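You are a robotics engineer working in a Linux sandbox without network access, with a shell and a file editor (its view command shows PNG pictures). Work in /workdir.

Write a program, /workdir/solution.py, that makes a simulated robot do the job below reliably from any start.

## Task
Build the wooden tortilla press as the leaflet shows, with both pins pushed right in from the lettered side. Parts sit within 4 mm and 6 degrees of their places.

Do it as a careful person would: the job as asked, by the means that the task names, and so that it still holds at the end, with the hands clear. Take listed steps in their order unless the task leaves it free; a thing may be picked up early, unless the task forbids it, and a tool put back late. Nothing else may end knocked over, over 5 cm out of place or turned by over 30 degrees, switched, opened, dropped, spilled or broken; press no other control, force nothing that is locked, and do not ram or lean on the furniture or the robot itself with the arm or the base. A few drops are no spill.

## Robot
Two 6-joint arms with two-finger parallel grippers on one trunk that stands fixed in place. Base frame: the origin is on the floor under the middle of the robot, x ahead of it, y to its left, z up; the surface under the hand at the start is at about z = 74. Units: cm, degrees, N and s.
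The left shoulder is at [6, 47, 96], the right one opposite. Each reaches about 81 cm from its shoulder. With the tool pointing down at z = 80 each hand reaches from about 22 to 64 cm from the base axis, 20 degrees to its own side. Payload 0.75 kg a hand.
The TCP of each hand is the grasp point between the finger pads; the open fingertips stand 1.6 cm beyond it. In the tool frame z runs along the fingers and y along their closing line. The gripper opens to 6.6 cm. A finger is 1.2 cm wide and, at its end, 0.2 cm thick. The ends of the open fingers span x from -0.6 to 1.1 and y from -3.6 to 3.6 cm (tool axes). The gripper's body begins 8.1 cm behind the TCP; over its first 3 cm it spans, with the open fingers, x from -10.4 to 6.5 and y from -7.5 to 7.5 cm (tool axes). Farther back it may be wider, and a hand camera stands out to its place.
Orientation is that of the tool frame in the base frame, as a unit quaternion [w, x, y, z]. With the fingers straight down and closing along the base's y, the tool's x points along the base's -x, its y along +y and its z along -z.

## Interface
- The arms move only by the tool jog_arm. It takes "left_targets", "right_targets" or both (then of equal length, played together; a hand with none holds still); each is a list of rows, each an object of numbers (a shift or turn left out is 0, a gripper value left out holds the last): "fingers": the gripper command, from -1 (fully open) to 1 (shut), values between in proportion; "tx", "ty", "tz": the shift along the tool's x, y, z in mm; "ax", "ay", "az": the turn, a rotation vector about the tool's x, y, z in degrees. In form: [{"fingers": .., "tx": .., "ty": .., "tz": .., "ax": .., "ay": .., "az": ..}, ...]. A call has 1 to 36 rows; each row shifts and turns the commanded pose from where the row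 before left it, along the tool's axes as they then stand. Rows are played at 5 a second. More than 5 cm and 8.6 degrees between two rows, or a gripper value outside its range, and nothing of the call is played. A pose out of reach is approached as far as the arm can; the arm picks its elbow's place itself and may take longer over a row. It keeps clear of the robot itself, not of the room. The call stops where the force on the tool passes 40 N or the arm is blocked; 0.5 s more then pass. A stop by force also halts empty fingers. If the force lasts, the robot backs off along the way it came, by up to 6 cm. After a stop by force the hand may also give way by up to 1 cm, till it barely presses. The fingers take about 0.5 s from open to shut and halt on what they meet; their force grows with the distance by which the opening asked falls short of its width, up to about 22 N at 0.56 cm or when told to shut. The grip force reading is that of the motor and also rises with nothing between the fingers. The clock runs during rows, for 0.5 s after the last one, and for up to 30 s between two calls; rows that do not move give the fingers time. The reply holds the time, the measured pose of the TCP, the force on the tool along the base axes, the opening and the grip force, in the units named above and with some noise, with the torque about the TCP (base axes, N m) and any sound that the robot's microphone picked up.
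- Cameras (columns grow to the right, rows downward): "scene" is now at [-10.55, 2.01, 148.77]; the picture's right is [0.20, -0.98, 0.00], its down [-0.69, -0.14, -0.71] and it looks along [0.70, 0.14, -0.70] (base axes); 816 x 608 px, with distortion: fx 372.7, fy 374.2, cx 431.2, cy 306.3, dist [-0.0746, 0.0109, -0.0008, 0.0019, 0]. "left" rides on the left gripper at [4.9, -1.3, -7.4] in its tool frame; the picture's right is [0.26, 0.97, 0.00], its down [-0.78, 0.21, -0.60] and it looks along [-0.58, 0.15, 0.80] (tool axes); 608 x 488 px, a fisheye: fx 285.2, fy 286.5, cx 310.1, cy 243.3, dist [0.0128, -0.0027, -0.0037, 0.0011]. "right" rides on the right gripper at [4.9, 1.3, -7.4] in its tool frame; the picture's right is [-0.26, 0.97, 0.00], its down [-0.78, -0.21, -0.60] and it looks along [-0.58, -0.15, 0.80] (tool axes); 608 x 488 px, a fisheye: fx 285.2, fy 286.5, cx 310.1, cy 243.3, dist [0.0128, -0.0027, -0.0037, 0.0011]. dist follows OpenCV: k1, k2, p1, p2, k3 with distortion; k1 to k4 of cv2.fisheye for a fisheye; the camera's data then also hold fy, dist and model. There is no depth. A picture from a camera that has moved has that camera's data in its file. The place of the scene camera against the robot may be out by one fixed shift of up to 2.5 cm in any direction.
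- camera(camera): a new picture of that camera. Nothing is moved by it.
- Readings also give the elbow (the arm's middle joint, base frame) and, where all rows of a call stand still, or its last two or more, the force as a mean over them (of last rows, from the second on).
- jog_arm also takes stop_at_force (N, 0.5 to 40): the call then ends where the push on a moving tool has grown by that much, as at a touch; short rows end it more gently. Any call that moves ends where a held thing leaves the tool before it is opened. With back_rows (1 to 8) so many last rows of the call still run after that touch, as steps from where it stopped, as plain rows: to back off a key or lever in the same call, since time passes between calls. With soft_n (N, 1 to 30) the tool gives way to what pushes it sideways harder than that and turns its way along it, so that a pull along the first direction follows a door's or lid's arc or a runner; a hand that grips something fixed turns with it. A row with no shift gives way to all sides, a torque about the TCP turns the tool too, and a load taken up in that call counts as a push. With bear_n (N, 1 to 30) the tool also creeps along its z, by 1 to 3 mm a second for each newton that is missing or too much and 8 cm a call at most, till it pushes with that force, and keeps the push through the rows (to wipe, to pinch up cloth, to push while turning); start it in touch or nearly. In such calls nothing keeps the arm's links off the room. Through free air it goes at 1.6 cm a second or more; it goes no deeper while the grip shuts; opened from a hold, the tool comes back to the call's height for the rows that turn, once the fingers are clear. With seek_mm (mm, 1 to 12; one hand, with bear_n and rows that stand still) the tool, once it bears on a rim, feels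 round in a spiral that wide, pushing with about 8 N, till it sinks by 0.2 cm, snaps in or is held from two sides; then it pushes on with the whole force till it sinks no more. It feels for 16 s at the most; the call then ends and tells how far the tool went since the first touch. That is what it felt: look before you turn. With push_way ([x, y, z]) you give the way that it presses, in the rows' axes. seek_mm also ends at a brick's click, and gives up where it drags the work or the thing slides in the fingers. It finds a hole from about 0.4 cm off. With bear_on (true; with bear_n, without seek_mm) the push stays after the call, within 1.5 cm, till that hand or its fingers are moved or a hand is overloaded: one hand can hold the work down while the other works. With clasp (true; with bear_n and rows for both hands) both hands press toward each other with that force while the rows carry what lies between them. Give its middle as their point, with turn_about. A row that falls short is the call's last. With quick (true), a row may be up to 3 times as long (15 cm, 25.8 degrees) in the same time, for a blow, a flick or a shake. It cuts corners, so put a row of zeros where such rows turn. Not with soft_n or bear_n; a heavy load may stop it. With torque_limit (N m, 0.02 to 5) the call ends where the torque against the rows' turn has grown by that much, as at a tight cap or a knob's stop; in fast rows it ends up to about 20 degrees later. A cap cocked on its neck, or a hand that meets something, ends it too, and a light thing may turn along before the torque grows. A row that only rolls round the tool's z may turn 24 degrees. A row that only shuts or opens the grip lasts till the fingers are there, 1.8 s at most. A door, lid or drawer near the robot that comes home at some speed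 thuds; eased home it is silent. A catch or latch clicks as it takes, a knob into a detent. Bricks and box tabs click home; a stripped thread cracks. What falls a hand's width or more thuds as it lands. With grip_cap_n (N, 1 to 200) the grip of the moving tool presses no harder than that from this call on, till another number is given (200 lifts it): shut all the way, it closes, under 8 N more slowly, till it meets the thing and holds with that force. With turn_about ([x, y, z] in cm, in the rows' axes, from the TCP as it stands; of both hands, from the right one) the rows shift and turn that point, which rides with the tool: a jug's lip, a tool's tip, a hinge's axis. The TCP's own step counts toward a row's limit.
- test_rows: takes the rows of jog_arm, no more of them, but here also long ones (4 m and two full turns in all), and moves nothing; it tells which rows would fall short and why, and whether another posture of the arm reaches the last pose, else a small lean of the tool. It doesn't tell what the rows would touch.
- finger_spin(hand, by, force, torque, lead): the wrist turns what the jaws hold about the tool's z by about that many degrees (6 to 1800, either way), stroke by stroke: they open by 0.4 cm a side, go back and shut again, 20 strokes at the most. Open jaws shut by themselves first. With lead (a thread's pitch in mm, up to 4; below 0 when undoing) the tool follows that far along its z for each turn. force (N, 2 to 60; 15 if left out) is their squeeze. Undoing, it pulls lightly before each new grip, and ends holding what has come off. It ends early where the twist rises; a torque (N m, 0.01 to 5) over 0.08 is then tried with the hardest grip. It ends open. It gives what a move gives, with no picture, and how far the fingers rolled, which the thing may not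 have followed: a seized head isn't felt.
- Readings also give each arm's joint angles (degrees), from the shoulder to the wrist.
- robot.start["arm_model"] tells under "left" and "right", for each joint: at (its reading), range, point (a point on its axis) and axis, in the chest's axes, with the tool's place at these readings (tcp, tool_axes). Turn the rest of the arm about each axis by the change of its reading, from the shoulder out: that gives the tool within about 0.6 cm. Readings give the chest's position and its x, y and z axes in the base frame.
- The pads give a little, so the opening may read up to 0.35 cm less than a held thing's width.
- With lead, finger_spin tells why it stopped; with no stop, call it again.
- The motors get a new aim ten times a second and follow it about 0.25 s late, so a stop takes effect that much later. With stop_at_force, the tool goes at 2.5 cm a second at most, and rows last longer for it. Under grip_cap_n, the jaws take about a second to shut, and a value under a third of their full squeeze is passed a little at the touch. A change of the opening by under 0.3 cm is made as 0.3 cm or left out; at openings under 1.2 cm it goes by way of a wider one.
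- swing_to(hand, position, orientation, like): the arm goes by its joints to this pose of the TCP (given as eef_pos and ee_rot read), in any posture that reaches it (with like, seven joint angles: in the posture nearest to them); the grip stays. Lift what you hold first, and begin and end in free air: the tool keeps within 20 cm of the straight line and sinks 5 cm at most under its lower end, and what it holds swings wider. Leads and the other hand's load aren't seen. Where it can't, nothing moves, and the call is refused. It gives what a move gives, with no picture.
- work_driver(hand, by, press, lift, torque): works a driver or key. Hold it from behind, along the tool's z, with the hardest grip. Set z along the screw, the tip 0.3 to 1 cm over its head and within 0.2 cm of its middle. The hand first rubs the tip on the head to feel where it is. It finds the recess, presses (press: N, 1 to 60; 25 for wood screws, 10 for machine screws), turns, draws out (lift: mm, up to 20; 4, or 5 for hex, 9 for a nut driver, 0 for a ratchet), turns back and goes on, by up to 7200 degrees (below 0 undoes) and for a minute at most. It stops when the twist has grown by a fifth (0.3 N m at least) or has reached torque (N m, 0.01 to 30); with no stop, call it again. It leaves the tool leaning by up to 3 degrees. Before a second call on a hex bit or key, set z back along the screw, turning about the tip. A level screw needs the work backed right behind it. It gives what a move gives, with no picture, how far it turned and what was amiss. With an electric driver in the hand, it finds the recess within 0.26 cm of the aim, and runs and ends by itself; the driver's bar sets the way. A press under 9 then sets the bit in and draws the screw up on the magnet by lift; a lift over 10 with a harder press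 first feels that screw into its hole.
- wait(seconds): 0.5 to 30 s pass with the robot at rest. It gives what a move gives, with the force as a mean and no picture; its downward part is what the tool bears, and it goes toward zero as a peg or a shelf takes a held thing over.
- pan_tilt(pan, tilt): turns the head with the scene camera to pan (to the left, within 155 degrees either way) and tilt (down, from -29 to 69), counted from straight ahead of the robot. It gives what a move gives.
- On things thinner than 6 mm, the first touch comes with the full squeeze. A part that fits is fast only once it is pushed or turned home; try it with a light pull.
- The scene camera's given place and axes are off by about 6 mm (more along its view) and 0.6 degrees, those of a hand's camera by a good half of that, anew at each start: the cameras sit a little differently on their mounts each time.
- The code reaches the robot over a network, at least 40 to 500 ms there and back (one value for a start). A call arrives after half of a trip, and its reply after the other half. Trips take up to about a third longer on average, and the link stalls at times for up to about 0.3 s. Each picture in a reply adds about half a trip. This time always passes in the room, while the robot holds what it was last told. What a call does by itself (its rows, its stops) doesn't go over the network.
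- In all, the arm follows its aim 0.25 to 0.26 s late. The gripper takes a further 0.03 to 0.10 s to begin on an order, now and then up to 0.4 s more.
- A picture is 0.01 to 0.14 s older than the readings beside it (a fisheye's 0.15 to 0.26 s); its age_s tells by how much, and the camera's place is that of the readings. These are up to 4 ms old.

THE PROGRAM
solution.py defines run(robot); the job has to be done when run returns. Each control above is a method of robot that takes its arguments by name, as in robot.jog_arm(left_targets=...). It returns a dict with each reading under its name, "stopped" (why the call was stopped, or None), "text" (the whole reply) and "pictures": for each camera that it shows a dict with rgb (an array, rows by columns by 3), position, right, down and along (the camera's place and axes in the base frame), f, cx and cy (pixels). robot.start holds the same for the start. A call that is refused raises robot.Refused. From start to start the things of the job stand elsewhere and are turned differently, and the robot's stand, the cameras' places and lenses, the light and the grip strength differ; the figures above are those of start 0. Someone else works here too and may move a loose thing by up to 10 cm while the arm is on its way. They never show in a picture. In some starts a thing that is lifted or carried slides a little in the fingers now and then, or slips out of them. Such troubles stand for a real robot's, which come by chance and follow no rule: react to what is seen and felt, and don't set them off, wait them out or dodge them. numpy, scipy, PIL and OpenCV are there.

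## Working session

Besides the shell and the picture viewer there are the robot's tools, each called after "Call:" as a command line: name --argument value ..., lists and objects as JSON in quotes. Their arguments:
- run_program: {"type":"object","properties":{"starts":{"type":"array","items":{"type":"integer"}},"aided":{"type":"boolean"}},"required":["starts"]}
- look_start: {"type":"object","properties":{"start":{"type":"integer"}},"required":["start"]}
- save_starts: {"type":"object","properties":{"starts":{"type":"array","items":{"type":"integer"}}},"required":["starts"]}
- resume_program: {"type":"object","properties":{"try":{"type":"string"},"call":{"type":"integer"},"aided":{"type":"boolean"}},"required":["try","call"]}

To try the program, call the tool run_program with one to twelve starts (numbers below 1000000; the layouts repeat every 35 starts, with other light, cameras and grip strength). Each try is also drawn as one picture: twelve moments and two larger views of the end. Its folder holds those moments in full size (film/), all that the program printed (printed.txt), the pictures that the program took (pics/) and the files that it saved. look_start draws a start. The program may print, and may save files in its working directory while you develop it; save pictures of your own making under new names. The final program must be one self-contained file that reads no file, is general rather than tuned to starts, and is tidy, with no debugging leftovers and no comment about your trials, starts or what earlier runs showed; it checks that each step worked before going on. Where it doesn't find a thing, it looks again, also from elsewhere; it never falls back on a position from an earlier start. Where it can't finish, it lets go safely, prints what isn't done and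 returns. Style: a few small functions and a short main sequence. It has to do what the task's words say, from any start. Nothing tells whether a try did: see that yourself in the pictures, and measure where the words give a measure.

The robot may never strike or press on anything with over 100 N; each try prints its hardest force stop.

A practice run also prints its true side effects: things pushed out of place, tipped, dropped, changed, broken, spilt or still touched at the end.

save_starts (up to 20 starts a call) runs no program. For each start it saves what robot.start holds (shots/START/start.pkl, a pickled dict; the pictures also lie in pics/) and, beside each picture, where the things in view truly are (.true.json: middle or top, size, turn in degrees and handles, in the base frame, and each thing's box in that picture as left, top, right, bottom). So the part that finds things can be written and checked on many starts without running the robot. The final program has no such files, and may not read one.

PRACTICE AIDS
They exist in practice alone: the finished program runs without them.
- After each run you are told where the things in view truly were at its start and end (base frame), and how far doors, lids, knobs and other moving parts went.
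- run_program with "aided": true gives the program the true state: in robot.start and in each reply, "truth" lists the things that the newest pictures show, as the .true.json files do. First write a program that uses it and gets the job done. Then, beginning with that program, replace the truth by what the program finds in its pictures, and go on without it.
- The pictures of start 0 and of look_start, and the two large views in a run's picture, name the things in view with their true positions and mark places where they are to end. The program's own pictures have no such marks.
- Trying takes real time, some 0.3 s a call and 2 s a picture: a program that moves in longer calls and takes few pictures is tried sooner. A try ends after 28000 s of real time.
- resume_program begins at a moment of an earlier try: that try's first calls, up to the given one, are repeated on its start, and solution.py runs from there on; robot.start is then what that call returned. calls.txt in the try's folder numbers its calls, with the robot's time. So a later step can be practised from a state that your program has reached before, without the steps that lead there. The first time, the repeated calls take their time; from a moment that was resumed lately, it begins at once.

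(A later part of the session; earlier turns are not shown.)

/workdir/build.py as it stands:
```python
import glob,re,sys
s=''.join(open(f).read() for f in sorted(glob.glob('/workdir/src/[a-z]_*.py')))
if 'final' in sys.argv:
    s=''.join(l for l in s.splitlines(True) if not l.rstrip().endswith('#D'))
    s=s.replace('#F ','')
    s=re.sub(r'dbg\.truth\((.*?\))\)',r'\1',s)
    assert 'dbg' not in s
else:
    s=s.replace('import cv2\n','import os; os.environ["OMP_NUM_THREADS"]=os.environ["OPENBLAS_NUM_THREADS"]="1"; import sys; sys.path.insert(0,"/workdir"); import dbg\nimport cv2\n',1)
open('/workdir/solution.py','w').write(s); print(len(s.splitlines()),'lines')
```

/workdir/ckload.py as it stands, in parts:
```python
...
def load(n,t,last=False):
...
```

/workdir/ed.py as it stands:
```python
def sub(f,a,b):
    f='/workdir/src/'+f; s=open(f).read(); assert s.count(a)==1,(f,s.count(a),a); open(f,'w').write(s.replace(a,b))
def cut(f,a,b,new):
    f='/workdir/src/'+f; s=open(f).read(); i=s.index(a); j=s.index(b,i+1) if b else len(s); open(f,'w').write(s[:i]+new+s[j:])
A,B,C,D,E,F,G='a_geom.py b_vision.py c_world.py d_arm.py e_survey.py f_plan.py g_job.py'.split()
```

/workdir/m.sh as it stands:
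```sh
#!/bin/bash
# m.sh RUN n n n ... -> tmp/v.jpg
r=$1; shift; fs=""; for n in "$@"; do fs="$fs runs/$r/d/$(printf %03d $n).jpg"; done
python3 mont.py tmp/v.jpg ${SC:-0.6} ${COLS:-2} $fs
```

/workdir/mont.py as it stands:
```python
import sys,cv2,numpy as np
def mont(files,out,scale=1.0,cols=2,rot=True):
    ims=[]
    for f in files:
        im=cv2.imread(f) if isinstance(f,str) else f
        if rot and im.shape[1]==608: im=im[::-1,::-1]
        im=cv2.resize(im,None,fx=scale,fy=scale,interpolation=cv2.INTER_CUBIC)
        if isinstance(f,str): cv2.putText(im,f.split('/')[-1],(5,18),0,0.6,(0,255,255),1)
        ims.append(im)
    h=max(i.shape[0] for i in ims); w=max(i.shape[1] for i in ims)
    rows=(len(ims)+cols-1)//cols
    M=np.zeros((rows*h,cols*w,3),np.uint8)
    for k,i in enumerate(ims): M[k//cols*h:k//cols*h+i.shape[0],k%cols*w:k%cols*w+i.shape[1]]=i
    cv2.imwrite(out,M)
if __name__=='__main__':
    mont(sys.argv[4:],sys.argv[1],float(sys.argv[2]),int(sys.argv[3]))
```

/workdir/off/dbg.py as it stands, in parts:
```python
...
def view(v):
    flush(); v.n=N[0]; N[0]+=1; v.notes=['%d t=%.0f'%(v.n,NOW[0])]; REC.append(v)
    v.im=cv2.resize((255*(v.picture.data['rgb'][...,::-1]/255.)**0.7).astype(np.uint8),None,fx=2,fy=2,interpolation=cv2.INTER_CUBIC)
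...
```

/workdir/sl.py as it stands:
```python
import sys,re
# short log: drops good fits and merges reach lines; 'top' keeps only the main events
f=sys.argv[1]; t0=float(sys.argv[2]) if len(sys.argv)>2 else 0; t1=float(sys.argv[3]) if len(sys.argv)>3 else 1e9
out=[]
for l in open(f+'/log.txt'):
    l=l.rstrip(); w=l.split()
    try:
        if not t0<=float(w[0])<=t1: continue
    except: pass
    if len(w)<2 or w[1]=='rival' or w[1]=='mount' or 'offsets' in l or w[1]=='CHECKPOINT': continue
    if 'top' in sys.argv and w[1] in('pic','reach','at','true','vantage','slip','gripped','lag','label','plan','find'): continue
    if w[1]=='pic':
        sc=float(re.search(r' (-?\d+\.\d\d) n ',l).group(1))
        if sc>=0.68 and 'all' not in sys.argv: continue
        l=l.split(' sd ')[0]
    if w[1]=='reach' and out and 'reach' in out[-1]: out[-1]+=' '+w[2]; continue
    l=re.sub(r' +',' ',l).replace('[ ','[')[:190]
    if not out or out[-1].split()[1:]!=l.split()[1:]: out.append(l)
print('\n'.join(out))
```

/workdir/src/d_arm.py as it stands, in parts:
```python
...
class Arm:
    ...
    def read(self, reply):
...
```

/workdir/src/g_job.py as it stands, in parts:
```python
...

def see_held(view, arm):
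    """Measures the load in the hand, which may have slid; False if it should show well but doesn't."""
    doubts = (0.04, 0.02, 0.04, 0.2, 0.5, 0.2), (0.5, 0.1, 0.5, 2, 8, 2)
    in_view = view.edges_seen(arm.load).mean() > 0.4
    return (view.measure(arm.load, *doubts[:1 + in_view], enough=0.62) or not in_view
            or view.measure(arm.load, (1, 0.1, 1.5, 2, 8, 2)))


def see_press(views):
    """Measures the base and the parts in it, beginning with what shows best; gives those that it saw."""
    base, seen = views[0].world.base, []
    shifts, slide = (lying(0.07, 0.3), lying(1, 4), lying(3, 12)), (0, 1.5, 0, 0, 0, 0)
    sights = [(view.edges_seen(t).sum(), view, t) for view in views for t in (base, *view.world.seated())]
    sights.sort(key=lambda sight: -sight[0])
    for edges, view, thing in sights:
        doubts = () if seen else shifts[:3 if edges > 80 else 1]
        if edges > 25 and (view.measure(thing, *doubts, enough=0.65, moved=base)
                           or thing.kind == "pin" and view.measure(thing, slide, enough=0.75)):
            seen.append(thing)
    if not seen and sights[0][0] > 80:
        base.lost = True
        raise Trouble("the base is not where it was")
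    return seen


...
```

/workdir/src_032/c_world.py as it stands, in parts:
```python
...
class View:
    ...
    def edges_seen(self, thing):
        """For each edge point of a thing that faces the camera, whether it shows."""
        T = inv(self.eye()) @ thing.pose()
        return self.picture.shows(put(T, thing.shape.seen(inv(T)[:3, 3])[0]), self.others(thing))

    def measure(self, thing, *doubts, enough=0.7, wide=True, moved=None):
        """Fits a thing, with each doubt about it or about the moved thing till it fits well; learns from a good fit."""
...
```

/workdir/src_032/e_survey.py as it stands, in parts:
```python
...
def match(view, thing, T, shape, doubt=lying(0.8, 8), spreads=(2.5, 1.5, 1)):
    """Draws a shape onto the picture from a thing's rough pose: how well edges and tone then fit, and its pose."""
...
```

```bash
cd /workdir && cat > t74.py <<'E'
import glob,re,sys
for f in sorted(sum([glob.glob('runs/%s_start*/log.txt'%a) for a in sys.argv[2:]],[])):
    L=open(f).read().split('\n'); n=0
    for i,l in enumerate(L):
        if 'choose' in l: n=0
        if 'CAUGHT '+sys.argv[1] in l:
            n+=1
            if n<3:
                ats=[x for x in L[:i] if re.match(r'\s*[\d.]+\s+at \[',x)][-2:]; tr=[x for x in L[:i] if ' true ' in x][-2:]
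                print(f[5:17],n,l.split('CAUGHT')[1][:12],*[re.sub(r' +',' ',' '.join(re.findall(r'\[.*?\]',a)[0:1]+re.findall(r'\[.*?\]',a)[-1:])) for a in ats],'|',tr[0].split('true')[1].split('|')[0],'|',tr[1].split('true')[1].split('|')[0][:22],tr[1].split('true')[1].split('|')[1][:22])
E
python3 t74.py pin 023 024 032 033 | cut -c1-230
```

```text
023_start67/ 1  pin 1 8.30 [ 0.06 -9.95 -0.05] [-0. -1. -3.] [-0.06 -8.86 -0.19] [ -4. -11. 2.] |  pi -9.91 -10.57 6.50 (e 0.14 -0.00 -0.03) y0 t90  |  pi -10.10 -9.51 6.40   sh -9.98 -3.19 4.90 (
023_start67/ 1  pin 2 8.30 [ 0.11 -9.89 0.01] [1. 2. 2.] [ 0.08 -9. 0.03] [-6. -8. 2.] |  pi 9.76 -10.36 9.20 (e 0.16 -0.01 0.12) y0 t90  |  pi 9.70 -9.22 9.10 (e  ta 9.79 -3.00 6.30 (e
023_start78/ 1  pin 1 8.30 [-0.05 -9.92 0.02] [-3. -8. 1.] [-0.19 -8.78 -0.08] [-3. -6. 2.] |  pi -9.77 -10.57 6.50 (e 0.01 0.06 0.05) y0 t90  |  pi -9.83 -9.36 6.40 (  sh -9.82 -3.16 4.80 (
024_start103 1  pin 1 6 [ 0.06 -6.92 0.12] [ -6. -16. 1.] [ 0.12 -6.57 -0.03] [ -8. -17. 2.] |  pi -9.78 -7.35 6.60 (e 0.14 -0.11 0.01) y0 t90  |  pi -9.81 -7.05 6.50 (  sh -9.79 -3.12 4.80 (
024_start104 1  pin 1 8.30 [-0.02 -9.86 0.03] [ 2. 6. -1.] [-0.07 -9.23 -0.33] [ -6. -12. 2.] |  pi -9.78 -10.46 6.50 (e -0.18 0.01 0.04) y0 t90  |  pi -9.88 -9.87 6.20 (  sh -9.94 -3.09 4.90 (
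024_start104 2  pin 1 8.30 [-0.01 -9.61 0.04] [ 3. 8. -4.] [ 0.06 -8.78 -0.1 ] [-4. -8. 3.] |  pi -9.83 -10.16 6.50 (e -0.17 -0.06 0.04) y0 t90  |  pi -9.74 -9.44 6.30 (  sh -9.82 -3.18 4.80 (
024_start109 1  pin 2 8.30 [ 0.08 -9.88 -0.04] [-1. -1. -1.] [ 0. -8.84 -0.03] [-3. -6. 2.] |  pi 10.04 -10.51 9.10 (e -0.00 0.10 0.16) y0 t90  |  pi 10.02 -9.47 9.20 (  ta 9.97 -3.17 6.30 (e
024_start82/ 1  pin 1 8.30 [-0.03 -9.78 0.02] [ 4. 9. -4.] [-0.06 -8.97 -0.18] [ -7. -13. 2.] |  pi -9.84 -10.38 6.50 (e -0.03 -0.04 0.03) y0 t90  |  pi -9.96 -9.47 6.30 (  sh -9.90 -3.05 4.90 (
024_start82/ 2  pin 1 8.30 [ 0. -9.66 -0.02] [ 5. 12. -4.] [-0.01 -8.91 -0.14] [ -7. -14. 2.] |  pi -9.82 -10.18 6.40 (e 0.02 -0.10 0.08) y1 t90  |  pi -9.76 -9.39 6.30 (  sh -9.80 -3.06 4.80 (
024_start84/ 1  pin 1 8.30 [ 0.04 -9.86 0.04] [-2. 3. -0.] [ 0.1 -9.24 -0.08] [-9. 5. 3.] |  pi -9.54 -10.37 6.60 (e -0.19 -0.01 -0.07) y0 t90  |  pi -9.32 -9.78 6.50 (  sh -9.82 -3.15 4.90 (
024_start84/ 2  pin 1 8.30 [-0.03 -9.93 -0.02] [-0. -0. 0.] [ 0.02 -9.29 -0.15] [-7. 6. 3.] |  pi -9.58 -10.51 6.50 (e -0.19 0.07 -0.02) y-0 t90  |  pi -9.25 -9.66 6.40 (  sh -9.77 -3.00 4.90 (
024_start97/ 1  pin 1 8.30 [ 0.13 -9.84 -0.02] [ 5. 10. -4.] [-0.41 -9.33 -0.21] [ -7. -12. 3.] |  pi -9.94 -10.37 6.60 (e 0.20 -0.09 -0.11) y3 t92  |  pi -10.50 -9.82 6.50   sh -9.90 -3.05 4.90 (
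024_start97/ 2  pin 1 8.30 [ 0.01 -9.82 0.06] [-3. -8. 2.] [-0.08 -9.37 -0.24] [ -6. -11. 2.] |  pi -10.13 -10.26 6.70 (e 0.29 -0.18 -0.11) y4 t93  |  pi -10.29 -9.74 6.50   sh -9.90 -3.05 4.90 (
024_start97/ 1  pin 2 8.30 [-0.02 -9.87 0.05] [-1. -2. 3.] [ 0.09 -8.92 0.04] [-5. -8. 1.] |  pi 9.73 -10.39 9.20 (e 0.06 -0.07 0.14) y0 t90  |  pi 9.74 -9.18 9.20 (e  ta 9.78 -2.96 6.30 (e
024_start97/ 2  pin 2 6 [ 0.29 -7.38 0.03] [-4. -8. 3.] [ 0.27 -7.13 0.03] [ -8. -10. 2.] |  pi 9.48 -7.55 9.20 (e 0.31 -0.18 0.10) y0 t91  |  pi 9.30 -7.24 9.20 (e  ta 9.56 -3.15 6.30 (e
032_start116 1  pin 1 8.30 [-0.06 -9.73 0.02] [-1. -3. 2.] [-0.18 -8.76 0. ] [ -5. -12. 2.] |  pi -9.69 -10.50 6.50 (e -0.20 0.11 0.08) y0 t89  |  pi -9.76 -9.50 6.40 (  sh -9.80 -3.19 4.80 (
032_start116 2  pin 1 8.30 [-0.02 -9.54 -0.04] [ 5. 14. -4.] [-0.08 -8.81 -0. ] [ -5. -12. 2.] |  pi -9.71 -10.20 6.40 (e -0.13 0.01 0.07) y0 t90  |  pi -9.66 -9.50 6.40 (  sh -9.80 -3.19 4.80 (
032_start117 1  pin 2 8.30 [ 0.02 -9.78 -0.02] [0. 1. 2.] [ 0.07 -8.97 0.04] [ -6. -10. 1.] |  pi 9.85 -10.20 9.10 (e -0.07 -0.16 0.17) y0 t90  |  pi 9.75 -9.08 9.10 (e  ta 9.79 -2.86 6.30 (e
032_start117 2  pin 2 8.30 [ 0.08 -9.78 0.02] [0. 2. 2.] [ 0.25 -8.92 0.04] [-6. -9. 0.] |  pi 9.66 -10.08 9.20 (e 0.08 -0.12 0.14) y0 t90  |  pi 9.75 -8.98 9.20 (e  ta 9.79 -2.86 6.30 (e
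032_start118 1  pin 1 8.30 [-0.05 -9.89 -0.06] [-3. -4. -0.] [ 0.01 -9.29 -0.18] [ -7. -11. 0.] |  pi -9.79 -10.51 6.40 (e -0.09 0.06 0.04) y-0 t90  |  pi -9.88 -9.71 6.30 (  sh -9.94 -2.95 4.90 (
032_start118 2  pin 1 8.30 [ 0.06 -9.92 0.02] [ 4. 10. -4.] [-0.03 -9.31 -0.14] [ -7. -11. 3.] |  pi -9.84 -10.38 6.40 (e 0.07 -0.06 0.13) y-1 t90  |  pi -9.76 -9.75 6.30 (  sh -9.95 -2.99 4.90 (
032_start119 1  pin 1 8.30 [-0.01 -9.83 0.09] [ 1. -2. -2.] [ 0.11 -9.31 -0.04] [-8. 5. 2.] |  pi -9.72 -10.38 6.50 (e -0.06 0.07 0.08) y-1 t91  |  pi -9.48 -9.70 6.40 (  sh -9.85 -3.01 4.90 (
032_start119 2  pin 1 8.30 [ 0.02 -9.85 -0.04] [ 2. -3. -2.] [ 0.25 -9.3 -0.02] [-8. 6. 2.] |  pi -9.69 -10.39 6.40 (e -0.02 0.09 0.06) y-1 t91  |  pi -9.28 -9.64 6.40 (  sh -9.86 -2.99 4.90 (
032_start119 1  pin 2 8.30 [-0.05 -9.81 0.08] [ 3. 12. -1.] [-0.03 -8.82 0.01] [-1. 3. -3.] |  pi 9.97 -10.21 9.30 (e -0.08 -0.05 0.06) y0 t90  |  pi 10.02 -9.14 9.20 (  ta 9.99 -2.91 6.30 (e
032_start120 1  pin 1 8.30 [ 0.03 -9.77 -0.03] [-5. -8. 1.] [-0.23 -8.78 -0.12] [ -8. -13. 2.] |  pi -9.83 -10.28 6.40 (e 0.14 -0.08 0.07) y0 t90  |  pi -10.05 -9.36 6.40   sh -10.00 -3.04 4.90 
032_start120 2  pin 1 6 [ 0.12 -7.3 -0.04] [ -6. -14. 2.] [-0.09 -7.09 -0.09] [ -9. -14. 2.] |  pi -10.11 -7.75 6.50 (e 0.41 -0.16 -0.01) y1 t90  |  pi -10.40 -7.52 6.50   sh -10.31 -3.11 4.90 
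032_start126 1  pin 1 8.30 [ 0.01 -9.83 0.09] [ 4. 9. -1.] [-0.46 -9.32 -0.66] [ -6. -12. 1.] |  pi -9.68 -10.43 6.50 (e -0.16 -0.05 0.09) y0 t90  |  pi -10.07 -9.83 5.90   sh -9.86 -3.13 4.80 (
032_start126 2  pin 1 8.30 [ 0.06 -9.81 -0.02] [ 5. 13. -4.] [-0.06 -8.84 -0.05] [ -5. -11. 2.] |  pi -9.68 -10.33 6.40 (e -0.07 -0.09 0.11) y0 t90  |  pi -9.76 -9.33 6.30 (  sh -9.86 -3.13 4.80 (
032_start126 1  pin 2 8.30 [-0.02 -9.81 -0. ] [-3. -5. 1.] [-0.09 -8.86 -0.07] [-6. -9. 1.] |  pi 9.82 -10.37 9.30 (e 0.05 -0.02 0.01) y0 t90  |  pi 9.64 -9.17 9.20 (e  ta 9.85 -2.97 6.30 (e
033_start127 1  pin 2 8.30 [-0.04 -9.8 0.06] [ 4. 9. -3.] [-0.1 -8.77 0. ] [-5. -8. 1.] |  pi 9.75 -10.49 9.30 (e 0.03 0.10 0.06) y0 t90  |  pi 9.55 -9.30 9.30 (e  ta 9.70 -3.07 6.30 (e
033_start128 1  pin 1 6 [-0.13 -7.61 -0.03] [ -5. -10. 2.] [-0.09 -6.46 -0.04] [-6. -9. 2.] |  pi -9.75 -8.33 6.40 (e -0.13 0.11 0.08) y0 t91  |  pi -9.73 -7.13 6.40 (  sh -9.76 -3.13 4.90 (
033_start128 2  pin 1 6 [-0.07 -7.08 -0. ] [ 7. 13. -4.] [-0.09 -6.55 -0.04] [ -6. -10. 2.] |  pi -9.64 -7.83 6.40 (e -0.10 0.09 0.08) y1 t91  |  pi -9.63 -7.13 6.40 (  sh -9.76 -3.13 4.90 (
033_start130 1  pin 1 8.30 [ 0.05 -9.83 -0.01] [ 1. 3. -3.] [-0.23 -8.82 -0.03] [ -6. -12. 1.] |  pi -9.67 -10.37 6.40 (e -0.16 -0.01 0.10) y0 t89  |  pi -9.83 -9.26 6.40 (  sh -9.81 -3.06 4.80 (
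033_start130 2  pin 1 8.30 [ 0.07 -9.72 0.04] [ 0. 4. -4.] [-0.14 -8.82 0.03] [ -5. -12. 2.] |  pi -9.66 -10.27 6.50 (e -0.08 -0.03 0.02) y-1 t90  |  pi -9.73 -9.37 6.40 (  sh -9.81 -3.06 4.90 (
033_start130 1  pin 2 6 [ 0.19 -7.47 -0.25] [-4. -6. 1.] [ 0.07 -6.98 -0.19] [-7. -8. 2.] |  pi 9.83 -7.95 9.20 (e 0.26 -0.13 -0.11) y1 t91  |  pi 9.55 -7.24 9.20 (e  ta 9.70 -3.04 6.30 (e
033_start136 1  pin 1 8.30 [ 0.02 -9.86 -0.05] [ -3. -11. 0.] [-0.16 -8.8 -0.05] [ -5. -14. 2.] |  pi -9.88 -10.34 6.40 (e 0.06 -0.09 0.05) y0 t90  |  pi -10.14 -9.26 6.40   sh -10.04 -3.02 4.90 
033_start138 1  pin 2 8.30 [-0.02 -9.9 0.06] [-3. -9. 0.] [ 0.03 -8.77 0.02] [-2. -5. 2.] |  pi 9.75 -10.44 9.20 (e 0.02 0.00 0.13) y-1 t91  |  pi 9.78 -9.23 9.20 (e  ta 9.82 -3.06 6.30 (e
033_start138 2  pin 2 8.30 [ 0.08 -9.91 -0.03] [ 2. 11. -2.] [-0.12 -9.48 0.03] [ -5. -11. 1.] |  pi 9.32 -10.30 9.30 (e 0.50 -0.12 -0.02) y2 t91  |  pi 9.13 -9.62 9.40 (e  ta 9.81 -2.96 6.30 (e
```

```bash
cd /workdir && python3 - <<'E'
from ed import *
cut(G,'def see_held(view, arm):','def see_press(','''def see_held(view, arm):
    """Measures the load in the hand, which may have slid; False if it should show well but doesn't."""
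    freedom = (1, 0.2, 1, 1, 1, 0.2) if arm.load.kind == "pin" else np.ones(6)
    still, shifted, slid = np.multiply(freedom, [(0.04, 0.02, 0.04, 0.2, 0.5, 0.2), (0.5, 0.1, 0.5, 2, 8, 2),
                                                 (1, 0.1, 1.5, 2, 8, 2)])
    if view.edges_seen(arm.load).mean() > 0.4:
        return view.measure(arm.load, still, shifted, enough=0.62) or view.measure(arm.load, slid)
    view.measure(arm.load, still, enough=0.62)
    return True


''')
E
python3 build.py; for s in 129 130 132 133; do echo == $s; grep -B3 TROUBLE runs/033_start$s/log.txt | cut -c1-150; done
```

```text
1912 lines
== 129
 103.4     lag left [-0.71  0.17  0.1   0.11 -0.36  2.27] F [  6.8 -11.2  -7.8] q [-54.  56.  67. -12.  71. -15.]
 103.4       pic 10 base 0.58 n 205 e [ 0.02  0.61 -0.15 -0.51 -1.34 -3.79] sd [0.01 0.01 0.01 0.15 0.08 0.06]
 103.4       pic 10 base 0.58 n 205 e [ 0.02  0.61 -0.14 -0.51 -1.34 -3.77] sd [0.01 0.01 0.01 0.15 0.08 0.06]
 103.4 TROUBLE the base is not where it was
== 130
 559.5 drag plate left [-6.6  0.   4.3  0.  -0.   0. ] [57.66 24.43 43.3 ] [53.66 38.43 43.3 ] 8
 574.1       pic 90 plate 0.14 n 274 e [-0.13 -0.27 -0.08  0.11 -0.01  0.82] sd [0.04 0.02 0.05 0.21 0.21 0.15]
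 574.1       pic 90 plate 0.26 n 274 e [-0.75 -3.68 -0.18 -0.37  0.47 -0.01] sd [0.02 0.02 0.03 0.19 0.17 0.12]
 574.1 TROUBLE the plate is not where it was
--
1062.6     reach 0.12
1064.1 gripped lever 3.85 3.90
1066.7 STOPPED stopped in row 7 (right hand): the held thing left the tool; the commanded pose is now the measured one [2.9, 1.4, 0.4]
1066.7 TROUBLE the right arm was stopped: stopped in row 7 (right hand): the held thing left the tool; the commanded pose is now the measured one
== 132
 729.9       pic 143 lever 0.91 n 156 e [-0.02  0.05 -0.12  0.05  0.02 -0.27] sd [0.02 0.01 0.03 0.22 0.18 0.05]
 732.2       pic 144 lever 0.01 n 142 e [-0.   -0.03  0.    0.   -0.   -0.06] sd [0.11 0.06 0.05 0.23 0.19 0.4 ]
 732.2       pic 144 lever 0.07 n 142 e [ 0.   -1.33  0.    0.    0.    1.7 ] sd [1.   0.05 0.05 0.23 0.19 0.51]
 732.2 TROUBLE the lever is not where it was
== 133
  26.7 vantage left [ 48.68  26.13  83.62 -12.04 -20.85 -59.16]
  33.5       pic 2 base 0.40 n 403 e [ 2.07 -0.39 -0.12 -1.71  0.38 -2.58] sd [0.02 0.03 0.03 0.17 0.09 0.09]
  33.5       pic 2 base 0.53 n 403 e [ 2.08 -0.36 -0.16 -1.33  0.41 -2.6 ] sd [0.02 0.03 0.03 0.18 0.09 0.09]
  33.5 TROUBLE the base is not where it was
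```

```bash
cd /workdir && SC=0.45 COLS=2 ./m.sh 033_start129 10 && cp tmp/v.jpg tmp/v1.jpg && SC=0.45 COLS=2 ./m.sh 033_start133 2 && python3 -c "
import cv2,numpy as np
a,b=cv2.imread('tmp/v1.jpg'),cv2.imread('tmp/v.jpg'); cv2.imwrite('tmp/v.jpg',np.hstack([a[:,:548],b[:,:548]]))"; python3 sl.py runs/033_start133 0 70 all | cut -c1-150 | grep -v find | tail -32
```

```text
 9.4 pic 0 pin 0.94 n 118 e [0. 0.01 -0.02 0.01 0.03 -0.04]
 9.4 vantage left [42.86 20.2 83.62 -0. -23. -0. ]
 26.7 pic 1 base 0.90 n 329 e [1.38 0.06 -0.01 0.05 -0.85 3.59]
 26.7 label -1 1.60 0.54
 26.7 pic 1 short post 0.89 n 176 e [0.21 0.25 -0.01 -0. -0.01 0.9 ]
 26.7 vantage left [48.68 26.13 83.62 -12.04 -20.85 -59.16]
 33.5 pic 2 base 0.40 n 403 e [2.07 -0.39 -0.12 -1.71 0.38 -2.58]
 33.5 pic 2 base 0.53 n 403 e [2.08 -0.36 -0.16 -1.33 0.41 -2.6 ]
 33.5 TROUBLE the base is not where it was
 38.1 pic 3 pin rest 0.93 n 103 e [-0. -0.01 -0.06 0. -0.01 0.02]
 38.1 pic 3 plate 0.88 n 501 e [-0.14 -0.21 -0.22 0.11 -0.08 -0. ]
 38.1 pic 3 lever 0.90 n 281 e [0.11 0.17 -0.07 0.04 0.09 -0.02]
 38.1 pic 3 tall post 0.93 n 209 e [-0.08 -0.02 -0.03 -0.04 -0.01 -0.04]
 38.1 pic 3 short post 0.91 n 133 e [-0.05 -0.14 0.01 0. -0.02 -0.12]
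 38.1 pic 3 pin 0.93 n 118 e [0.01 -0.01 -0.01 0.01 0.03 0.01]
 38.1 pic 3 tall post 0.88 n 209 e [-0.06 -0.02 -0.02 -0.09 -0.02 0. ]
 38.1 pic 3 short post 0.86 n 156 e [-0.05 -0.08 0.02 -0.05 -0.01 0.02]
 38.1 pic 3 pin 0.94 n 118 e [0.01 -0.03 -0.01 0.01 0.03 -0.01]
 38.1 pic 3 base 0.94 n 515 e [0.01 -0.06 0.06 0.06 0.05 0.03]
 38.1 vantage left [50.15 16.58 85.29 -0. -35. -0. ]
 47.0 pic 4 base 0.92 n 426 e [0.17 -0.01 0.04 0.12 0.02 -0.18]
 47.0 label -1 1.47 0.55
 47.0 vantage left [53.12 23.07 83.62 -9.03 -21.8 -44.38]
 53.2 pic 5 base 0.85 n 381 e [0.1 -0.18 -0.23 -0.26 0.17 -0.49]
 53.2 vantage left [55.6 23.74 85.29 -18.3 -31.7 -58.05]
 57.8 pic 6 base 0.87 n 390 e [0.1 0.01 0.04 -0.28 -0.18 -0.04]
 62.5 vantage right [46.51 6.83 84.12 13.08 -48.82 28.05]
 70.0 pic 7 base 0.94 n 414 e [1.86 0.55 -0.53 -1.45 0.07 -2.34]
 70.0 label -1 1.86 0.68
 70.0 pic 7 short post 0.91 n 142 e [0.08 0.06 0.05 0.01 -0.08 -0.26]
 70.0 pic 7 tall post 0.93 n 106 e [-0.17 0.08 -0.03 -0.06 -0.02 -0.79]
 70.0 vantage right [46.04 6.28 82.25 9.94 -37.12 28.88]
```

View /workdir/tmp/v.jpg

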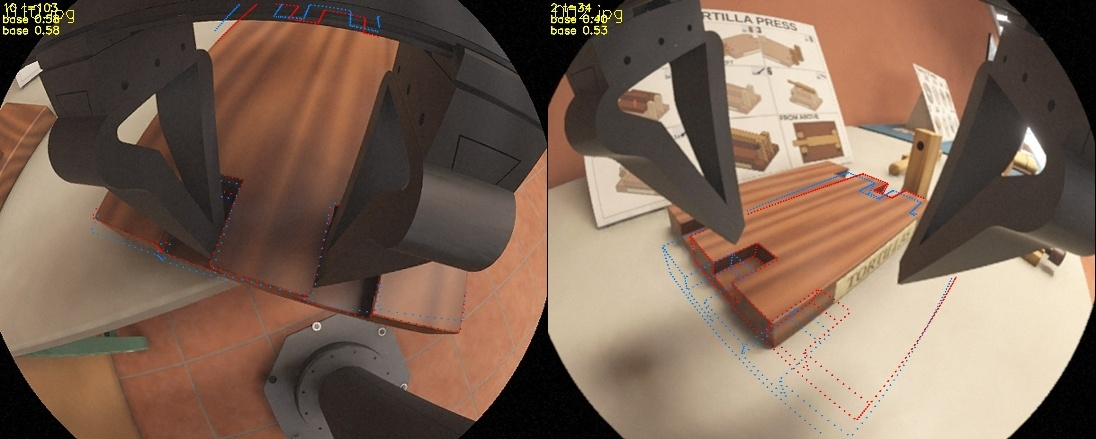

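Call:
run_program --starts '[139,140,141,142,143,144,145,146,147,148,149,168]' --aided true

```text
start 139: the program ran to its end; ended at 1069 s after 645 calls; force stops 0; side effects: none; picture: runs/034_start139/film.png
truly, at the start (base frame, cm): wooden press base middle [48.5, 11.8, 75.4], turned 126.0 degrees; short wooden post middle [48.6, 34.1, 77.6], turned 70.0 degrees; short wooden post middle [30.6, 25.2, 77.6], turned 93.0 degrees; tall wooden post middle [38.7, -6.8, 79.0], turned 176.0 degrees; tall wooden post middle [29.8, 3.2, 79.0], turned -44.0 degrees; wooden press plate middle [56.6, 50.5, 76.6], turned 25.0 degrees; wooden press lever middle [66.1, -22.3, 75.3], turned -83.0 degrees; wooden pin middle [54.2, -7.6, 76.2], turned -82.0 degrees; wooden pin middle [55.1, -13.9, 76.2], turned -82.0 degrees; pin rest middle [54.8, -10.8, 75.0], turned -82.0 degrees
truly, at the end (base frame, cm): wooden press base middle [42.0, 5.6, 75.4], turned -97.0 degrees; short wooden post middle [40.0, 15.7, 78.8], turned 83.0 degrees; short wooden post middle [46.3, 15.0, 78.9], turned 83.0 degrees; tall wooden post middle [37.7, -3.8, 80.2], turned -97.0 degrees; tall wooden post middle [44.2, -4.6, 80.3], turned 84.0 degrees; wooden press plate middle [42.3, 7.3, 79.4], turned -97.0 degrees; wooden press lever middle [42.0, 7.1, 83.3], turned -95.0 degrees; wooden pin middle [40.2, -4.2, 83.3], turned -97.0 degrees; wooden pin middle [42.5, 15.5, 80.4], turned -97.0 degrees; husk tamale middle [38.0, -68.8, 76.8], turned -90.0 degrees; husk tamale middle [38.0, -76.6, 76.8], turned -90.0 degrees; husk tamale middle [52.8, -72.7, 76.8], turned -90.0 degrees; husk tamale middle [38.0, -84.4, 76.8], turned -90.0 degrees; tamale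 board middle [45.5, -80.5, 74.6], turned -90.0 degrees; husk tamale middle [52.8, -80.5, 76.8], turned -90.0 degrees
The press is built.

start 140: the program ran to its end; ended at 1206 s after 731 calls; force stops 0; side effects: none; picture: runs/034_start140/film.png
truly, at the start (base frame, cm): wooden press base middle [57.1, 16.8, 75.4], turned -81.0 degrees; short wooden post middle [52.8, 33.5, 77.6], turned -166.0 degrees; short wooden post middle [32.0, 29.9, 77.6], turned 157.0 degrees; tall wooden post middle [42.9, 6.0, 79.0], turned -49.0 degrees; tall wooden post middle [30.1, -13.7, 79.0], turned -94.0 degrees; wooden press plate middle [44.6, 51.7, 76.6], turned -92.0 degrees; wooden press lever middle [71.0, -20.8, 75.3], turned 176.0 degrees; wooden pin middle [55.5, -1.8, 76.2], turned -116.0 degrees; wooden pin middle [52.7, -7.5, 76.2], turned -116.0 degrees; pin rest middle [54.2, -4.8, 75.0], turned -116.0 degrees
truly, at the end (base frame, cm): wooden press base middle [38.6, 3.4, 75.4], turned -95.0 degrees; short wooden post middle [42.6, 13.0, 78.8], turned 85.0 degrees; short wooden post middle [36.3, 13.5, 78.8], turned 85.0 degrees; tall wooden post middle [34.7, -6.1, 80.2], turned -95.0 degrees; tall wooden post middle [41.2, -6.6, 80.3], turned -95.0 degrees; wooden press plate middle [38.9, 5.2, 79.4], turned -95.0 degrees; wooden press lever middle [39.0, 5.0, 83.3], turned -94.0 degrees; wooden pin middle [38.9, 13.3, 80.4], turned -95.0 degrees; wooden pin middle [37.2, -6.3, 83.3], turned -95.0 degrees; husk tamale middle [38.0, -68.8, 76.8], turned -90.0 degrees; husk tamale middle [38.0, -76.6, 76.8], turned -90.0 degrees; husk tamale middle [52.8, -72.7, 76.8], turned -90.0 degrees; husk tamale middle [38.0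, -84.4, 76.8], turned -90.0 degrees; tamale board middle [45.5, -80.5, 74.6], turned -90.0 degrees; husk tamale middle [52.8, -80.5, 76.8], turned -90.0 degrees
the tall post lies otherwise than it seemed
the base lies otherwise than it seemed
the base lies otherwise than it seemed
tall post 2 sticks
The press is built.

start 141: the program ran to its end; ended at 980 s after 601 calls; force stops 0; side effects: none; picture: runs/034_start141/film.png
truly, at the start (base frame, cm): wooden press base middle [44.5, -7.0, 75.4], turned -100.0 degrees; short wooden post middle [44.5, 13.1, 77.6], turned 62.0 degrees; short wooden post middle [37.5, 31.0, 77.6], turned 41.0 degrees; tall wooden post middle [29.7, -0.7, 79.0], turned -53.0 degrees; tall wooden post middle [34.0, -38.5, 79.0], turned -70.0 degrees; wooden press plate middle [59.4, 21.4, 76.6], turned -98.0 degrees; wooden press lever middle [62.5, -24.1, 75.3], turned 98.0 degrees; wooden pin middle [45.6, -28.8, 76.2], turned -92.0 degrees; wooden pin middle [45.3, -35.2, 76.2], turned -92.0 degrees; pin rest middle [45.6, -32.1, 75.0], turned -92.0 degrees
truly, at the end (base frame, cm): wooden press base middle [39.6, 3.6, 75.4], turned -84.0 degrees; short wooden post middle [41.7, 13.7, 78.8], turned 96.0 degrees; short wooden post middle [35.5, 13.0, 78.8], turned 96.0 degrees; tall wooden post middle [37.5, -6.5, 80.2], turned -84.0 degrees; tall wooden post middle [44.0, -5.8, 80.3], turned -84.0 degrees; wooden press plate middle [39.4, 5.2, 79.4], turned -84.0 degrees; wooden press lever middle [39.6, 5.2, 83.3], turned -83.0 degrees; wooden pin middle [38.0, 13.2, 80.4], turned -84.0 degrees; wooden pin middle [40.1, -6.2, 83.3], turned -84.0 degrees; pin rest middle [45.6, -32.1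, 75.0], turned -92.0 degrees; husk tamale middle [38.0, -88.8, 76.8], turned -90.0 degrees
The press is built.

start 142: the program ran to its end; ended at 928 s after 535 calls; force stops 0; side effects: none; picture: runs/034_start142/film.png
truly, at the start (base frame, cm): wooden press base middle [52.8, -5.4, 75.4], turned -25.0 degrees; short wooden post middle [34.2, -11.1, 77.6], turned -84.0 degrees; short wooden post middle [37.1, 25.6, 77.6], turned -50.0 degrees; tall wooden post middle [41.6, -22.6, 79.0], turned 169.0 degrees; tall wooden post middle [36.3, -51.6, 79.0], turned 114.0 degrees; wooden press plate middle [59.0, 32.7, 76.6], turned -30.0 degrees; wooden press lever middle [60.8, -33.3, 75.3], turned -84.0 degrees; wooden pin middle [38.5, -33.2, 76.2], turned -89.0 degrees; wooden pin middle [38.6, -39.6, 76.2], turned -89.0 degrees; pin rest middle [38.7, -36.5, 75.0], turned -89.0 degrees
truly, at the end (base frame, cm): wooden press base middle [41.6, 1.4, 75.4], turned -83.0 degrees; short wooden post middle [37.4, 10.8, 78.8], turned -83.0 degrees; short wooden post middle [43.7, 11.6, 78.9], turned -84.0 degrees; tall wooden post middle [46.1, -7.9, 80.3], turned -83.0 degrees; tall wooden post middle [39.6, -8.7, 80.2], turned -83.0 degrees; wooden press plate middle [41.5, 3.1, 79.4], turned -84.0 degrees; wooden press lever middle [41.5, 3.0, 83.3], turned -82.0 degrees; wooden pin middle [39.9, 11.1, 80.5], turned -82.0 degrees; wooden pin middle [42.2, -8.3, 83.3], turned -83.0 degrees; pin rest middle [38.7, -36.5, 75.0], turned -89.0 degrees
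the base is not where it was
The press is built.

start 143: the program ran to its end; ended at 1163 s after 585 calls; force stops 0; side effects: none; picture: runs/034_start143/film.png
truly, at the start (base frame, cm): wooden press base middle [50.2, -11.1, 75.4], turned -114.0 degrees; short wooden post middle [47.0, 10.4, 77.6], turned 58.0 degrees; short wooden post middle [53.0, 14.0, 77.6], turned 152.0 degrees; tall wooden post middle [40.2, -41.5, 79.0], turned 120.0 degrees; tall wooden post middle [33.8, -12.8, 79.0], turned 156.0 degrees; wooden press plate middle [53.4, 33.1, 76.6], turned -91.0 degrees; wooden press lever middle [69.6, -28.1, 75.3], turned -89.0 degrees; wooden pin middle [53.8, -35.0, 76.2], turned -66.0 degrees; wooden pin middle [56.4, -40.8, 76.2], turned -66.0 degrees; pin rest middle [55.3, -37.9, 75.0], turned -66.0 degrees
truly, at the end (base frame, cm): wooden press base middle [40.3, 2.8, 75.4], turned -84.0 degrees; short wooden post middle [42.5, 12.9, 78.9], turned -85.0 degrees; short wooden post middle [36.2, 12.2, 78.8], turned 96.0 degrees; tall wooden post middle [38.2, -7.3, 80.2], turned 96.0 degrees; tall wooden post middle [44.6, -6.7, 80.3], turned 96.0 degrees; wooden press plate middle [40.2, 4.5, 79.4], turned -85.0 degrees; wooden press lever middle [40.1, 4.3, 83.3], turned -82.0 degrees; wooden pin middle [38.8, 12.5, 80.4], turned -84.0 degrees; wooden pin middle [40.7, -7.1, 83.3], turned -84.0 degrees; pin rest middle [54.8, -37.8, 75.0], turned -64.0 degrees
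The press is built.

start 144: the program ran to its end; ended at 1196 s after 775 calls; force stops 0; side effects: none; picture: runs/034_start144/film.png
truly, at the start (base frame, cm): wooden press base middle [38.9, 19.3, 75.4], turned 89.0 degrees; short wooden post middle [29.6, 46.2, 77.6], turned 85.0 degrees; short wooden post middle [61.6, 21.8, 77.6], turned 21.0 degrees; tall wooden post middle [34.0, -24.7, 79.0], turned -1.0 degrees; tall wooden post middle [59.8, 4.8, 79.0], turned 89.0 degrees; wooden press plate middle [47.6, 50.1, 76.6], turned 44.0 degrees; wooden press lever middle [61.0, -12.0, 75.3], turned -87.0 degrees; wooden pin middle [33.0, -8.5, 76.2], turned -67.0 degrees; wooden pin middle [35.5, -14.4, 76.2], turned -67.0 degrees; pin rest middle [34.4, -11.5, 75.0], turned -67.0 degrees
truly, at the end (base frame, cm): wooden press base middle [41.2, 13.4, 75.4], turned -105.0 degrees; short wooden post middle [46.8, 22.1, 78.8], turned 75.0 degrees; short wooden post middle [40.7, 23.7, 78.8], turned -105.0 degrees; tall wooden post middle [41.8, 3.0, 80.3], turned 75.0 degrees; tall wooden post middle [35.5, 4.6, 80.2], turned 75.0 degrees; wooden press plate middle [41.7, 15.0, 79.4], turned -105.0 degrees; wooden press lever middle [41.7, 14.7, 83.3], turned -104.0 degrees; wooden pin middle [43.2, 23.0, 80.4], turned -105.0 degrees; wooden pin middle [38.0, 3.9, 83.3], turned -105.0 degrees; husk tamale middle [33.0, -73.8, 76.8], turned -90.0 degrees; husk tamale middle [33.0, -81.6, 76.8], turned -90.0 degrees; husk tamale middle [47.8, -77.7, 76.8], turned -90.0 degrees; tamale board middle [40.5, -85.5, 74.6], turned -90.0 degrees; husk tamale middle [33.0, -89.4, 76.8], turned -90.0 degrees; husk tamale middle [47.8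, -85.5, 76.8], turned -90.0 degrees
pin 2 does not go in
The press is built.

start 145: the program ran to its end; ended at 1005 s after 594 calls; force stops 0; side effects: none; picture: runs/034_start145/film.png
truly, at the start (base frame, cm): wooden press base middle [43.7, 1.0, 75.4], turned -88.0 degrees; short wooden post middle [30.9, 32.9, 77.6], turned 137.0 degrees; short wooden post middle [34.9, 18.5, 77.6], turned 88.0 degrees; tall wooden post middle [31.5, -20.9, 79.0], turned 98.0 degrees; tall wooden post middle [50.3, -32.8, 79.0], turned 143.0 degrees; wooden press plate middle [51.7, 31.9, 76.6], turned -4.0 degrees; wooden press lever middle [62.9, -6.5, 75.3], turned -78.0 degrees; wooden pin middle [50.0, -17.2, 76.2], turned -83.0 degrees; wooden pin middle [50.7, -23.6, 76.2], turned -83.0 degrees; pin rest middle [50.5, -20.5, 75.0], turned -83.0 degrees
truly, at the end (base frame, cm): wooden press base middle [39.8, 3.2, 75.4], turned -86.0 degrees; short wooden post middle [42.4, 13.2, 78.9], turned 94.0 degrees; short wooden post middle [36.1, 12.8, 78.8], turned 94.0 degrees; tall wooden post middle [43.7, -6.4, 80.3], turned -86.0 degrees; tall wooden post middle [37.2, -6.8, 80.2], turned -86.0 degrees; wooden press plate middle [39.8, 4.9, 79.4], turned -87.0 degrees; wooden press lever middle [39.8, 4.7, 83.3], turned -86.0 degrees; wooden pin middle [38.6, 13.0, 80.4], turned -86.0 degrees; wooden pin middle [39.8, -6.6, 83.3], turned -87.0 degrees; husk tamale middle [38.0, -78.8, 76.8], turned -90.0 degrees; husk tamale middle [38.0, -86.6, 76.8], turned -90.0 degrees
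The press is built.

start 146: the program ran to its end; ended at 905 s after 568 calls; force stops 0; side effects: none; picture: runs/034_start146/film.png
truly, at the start (base frame, cm): wooden press base middle [51.9, -14.7, 75.4], turned 0.0 degrees; short wooden post middle [40.9, 6.0, 77.6], turned -128.0 degrees; short wooden post middle [45.1, 22.1, 77.6], turned 116.0 degrees; tall wooden post middle [35.2, -44.4, 79.0], turned -102.0 degrees; tall wooden post middle [48.4, -37.3, 79.0], turned -129.0 degrees; wooden press plate middle [59.6, 21.1, 76.6], turned 103.0 degrees; wooden press lever middle [61.3, -47.1, 75.3], turned 165.0 degrees; wooden pin middle [59.2, -27.2, 76.2], turned -91.0 degrees; wooden pin middle [59.1, -33.6, 76.2], turned -91.0 degrees; pin rest middle [59.3, -30.5, 75.0], turned -91.0 degrees
truly, at the end (base frame, cm): wooden press base middle [41.3, -1.7, 75.4], turned -70.0 degrees; short wooden post middle [40.8, 8.7, 78.8], turned -69.0 degrees; short wooden post middle [34.9, 6.5, 78.8], turned 110.0 degrees; tall wooden post middle [41.7, -12.0, 80.2], turned 110.0 degrees; tall wooden post middle [47.8, -9.8, 80.3], turned -70.0 degrees; wooden press plate middle [40.7, 0.0, 79.4], turned -69.0 degrees; wooden press lever middle [40.8, -0.3, 83.3], turned -68.0 degrees; wooden pin middle [44.1, -11.2, 83.3], turned -70.0 degrees; wooden pin middle [37.3, 7.4, 80.4], turned -69.0 degrees
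The press is built.

start 147: the program ran to its end; ended at 986 s after 589 calls; force stops 0; side effects: none; picture: runs/034_start147/film.png
truly, at the start (base frame, cm): wooden press base middle [44.4, -9.9, 75.4], turned 108.0 degrees; short wooden post middle [28.1, 14.9, 77.6], turned -172.0 degrees; short wooden post middle [37.1, 11.9, 77.6], turned -97.0 degrees; tall wooden post middle [36.2, -36.6, 79.0], turned -161.0 degrees; tall wooden post middle [41.8, -42.7, 79.0], turned 110.0 degrees; wooden press plate middle [46.8, 27.2, 76.6], turned -20.0 degrees; wooden press lever middle [59.1, -38.8, 75.3], turned -92.0 degrees; wooden pin middle [48.4, -28.6, 76.2], turned -83.0 degrees; wooden pin middle [49.2, -34.9, 76.2], turned -83.0 degrees; pin rest middle [48.9, -31.8, 75.0], turned -83.0 degrees
truly, at the end (base frame, cm): wooden press base middle [40.3, 2.1, 75.4], turned -85.0 degrees; short wooden post middle [42.6, 12.2, 78.9], turned -85.0 degrees; short wooden post middle [36.3, 11.6, 78.8], turned -84.0 degrees; tall wooden post middle [44.5, -7.4, 80.3], turned -84.0 degrees; tall wooden post middle [38.1, -8.0, 80.2], turned 95.0 degrees; wooden press plate middle [40.3, 3.8, 79.4], turned -85.0 degrees; wooden press lever middle [40.0, 3.6, 83.3], turned -83.0 degrees; wooden pin middle [38.8, 11.9, 80.4], turned -84.0 degrees; wooden pin middle [40.6, -7.8, 83.3], turned -85.0 degrees; pin rest middle [48.9, -31.8, 75.0], turned -83.0 degrees
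The press is built.

start 148: the program ran to its end; ended at 961 s after 593 calls; force stops 0; side effects: none; picture: runs/034_start148/film.png
truly, at the start (base frame, cm): wooden press base middle [58.6, 5.6, 75.4], turned 154.0 degrees; short wooden post middle [35.5, 7.5, 77.6], turned 62.0 degrees; short wooden post middle [38.2, 32.6, 77.6], turned 62.0 degrees; tall wooden post middle [35.8, -37.9, 79.0], turned 139.0 degrees; tall wooden post middle [35.4, -30.7, 79.0], turned 43.0 degrees; wooden press plate middle [54.8, 35.8, 76.6], turned -56.0 degrees; wooden press lever middle [64.5, -23.2, 75.3], turned -89.0 degrees; wooden pin middle [47.0, -17.2, 76.2], turned -56.0 degrees; wooden pin middle [50.5, -22.5, 76.2], turned -56.0 degrees; pin rest middle [48.9, -19.8, 75.0], turned -56.0 degrees
truly, at the end (base frame, cm): wooden press base middle [42.9, 5.4, 75.4], turned -86.0 degrees; short wooden post middle [45.3, 15.5, 78.8], turned -86.0 degrees; short wooden post middle [39.1, 15.0, 78.8], turned -85.0 degrees; tall wooden post middle [47.0, -4.1, 80.3], turned 95.0 degrees; tall wooden post middle [40.6, -4.7, 80.2], turned 94.0 degrees; wooden press plate middle [42.9, 7.2, 79.4], turned -86.0 degrees; wooden press lever middle [42.9, 7.0, 83.3], turned -85.0 degrees; wooden pin middle [43.1, -4.4, 83.3], turned -85.0 degrees; wooden pin middle [41.6, 15.2, 80.4], turned -85.0 degrees; husk tamale middle [43.0, -83.8, 76.8], turned -90.0 degrees
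the tall post is not where it was
The press is built.

start 149: the program ran to its end; ended at 850 s after 528 calls; force stops 0; side effects: none; picture: runs/034_start149/film.png
truly, at the start (base frame, cm): wooden press base middle [46.5, 8.0, 75.4], turned -90.0 degrees; short wooden post middle [52.4, 25.1, 77.6], turned 133.0 degrees; short wooden post middle [33.4, 39.1, 77.6], turned -124.0 degrees; tall wooden post middle [33.8, 2.3, 79.0], turned -30.0 degrees; tall wooden post middle [41.6, -26.9, 79.0], turned -139.0 degrees; wooden press plate middle [56.2, 45.3, 76.6], turned 22.0 degrees; wooden press lever middle [61.0, -13.5, 75.3], turned -80.0 degrees; wooden pin middle [34.0, -9.5, 76.2], turned -73.0 degrees; wooden pin middle [35.9, -15.7, 76.2], turned -73.0 degrees; pin rest middle [35.1, -12.7, 75.0], turned -73.0 degrees
truly, at the end (base frame, cm): wooden press base middle [46.5, 8.0, 75.4], turned -90.0 degrees; short wooden post middle [49.7, 17.9, 78.8], turned 88.0 degrees; short wooden post middle [43.4, 17.9, 78.8], turned -90.0 degrees; tall wooden post middle [49.7, -1.8, 80.3], turned -90.0 degrees; tall wooden post middle [43.4, -1.8, 80.2], turned -90.0 degrees; wooden press plate middle [46.6, 9.9, 79.4], turned -90.0 degrees; wooden press lever middle [46.4, 9.6, 83.3], turned -89.0 degrees; wooden pin middle [46.0, 18.0, 80.4], turned -90.0 degrees; wooden pin middle [45.9, -1.8, 83.2], turned -90.0 degrees; husk tamale middle [38.0, -78.8, 76.8], turned -90.0 degrees; husk tamale middle [38.0, -86.6, 76.8], turned -90.0 degrees
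The press is built.

start 168: the program ran to its end; ended at 1111 s after 678 calls; force stops 0; side effects: none; picture: runs/034_start168/film.png
truly, at the start (base frame, cm): wooden press base middle [52.3, 17.0, 75.4], turned -87.0 degrees; short wooden post middle [31.8, 52.6, 77.6], turned -128.0 degrees; short wooden post middle [43.2, 34.5, 77.6], turned -48.0 degrees; tall wooden post middle [44.5, -19.4, 79.0], turned 129.0 degrees; tall wooden post middle [54.7, -1.3, 79.0], turned -24.0 degrees; wooden press plate middle [48.3, 54.7, 76.6], turned 169.0 degrees; wooden press lever middle [61.9, -20.5, 75.3], turned -88.0 degrees; wooden pin middle [37.3, -2.1, 76.2], turned -104.0 degrees; wooden pin middle [35.7, -8.3, 76.2], turned -104.0 degrees; pin rest middle [36.6, -5.4, 75.0], turned -104.0 degrees
truly, at the end (base frame, cm): wooden press base middle [42.1, 19.0, 75.4], turned -103.0 degrees; short wooden post middle [41.2, 29.2, 78.8], turned -103.0 degrees; short wooden post middle [47.4, 27.8, 78.8], turned -103.0 degrees; tall wooden post middle [43.2, 8.6, 80.3], turned 77.0 degrees; tall wooden post middle [36.9, 10.0, 80.2], turned 77.0 degrees; wooden press plate middle [42.6, 20.5, 79.4], turned -103.0 degrees; wooden press lever middle [42.4, 20.4, 83.3], turned -101.0 degrees; wooden pin middle [43.7, 28.6, 80.4], turned -103.0 degrees; wooden pin middle [39.3, 9.4, 83.3], turned -102.0 degrees; husk tamale middle [38.0, -68.8, 76.8], turned -90.0 degrees; husk tamale middle [38.0, -76.6, 76.8], turned -90.0 degrees; husk tamale middle [52.8, -72.7, 76.8], turned -90.0 degrees; husk tamale middle [38.0, -84.4, 76.8], turned -90.0 degrees; tamale board middle [45.5, -80.5, 74.6], turned -90.0 degrees; husk tamale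 middle [52.8, -80.5, 76.8], turned -90.0 degrees
The press is built.
```

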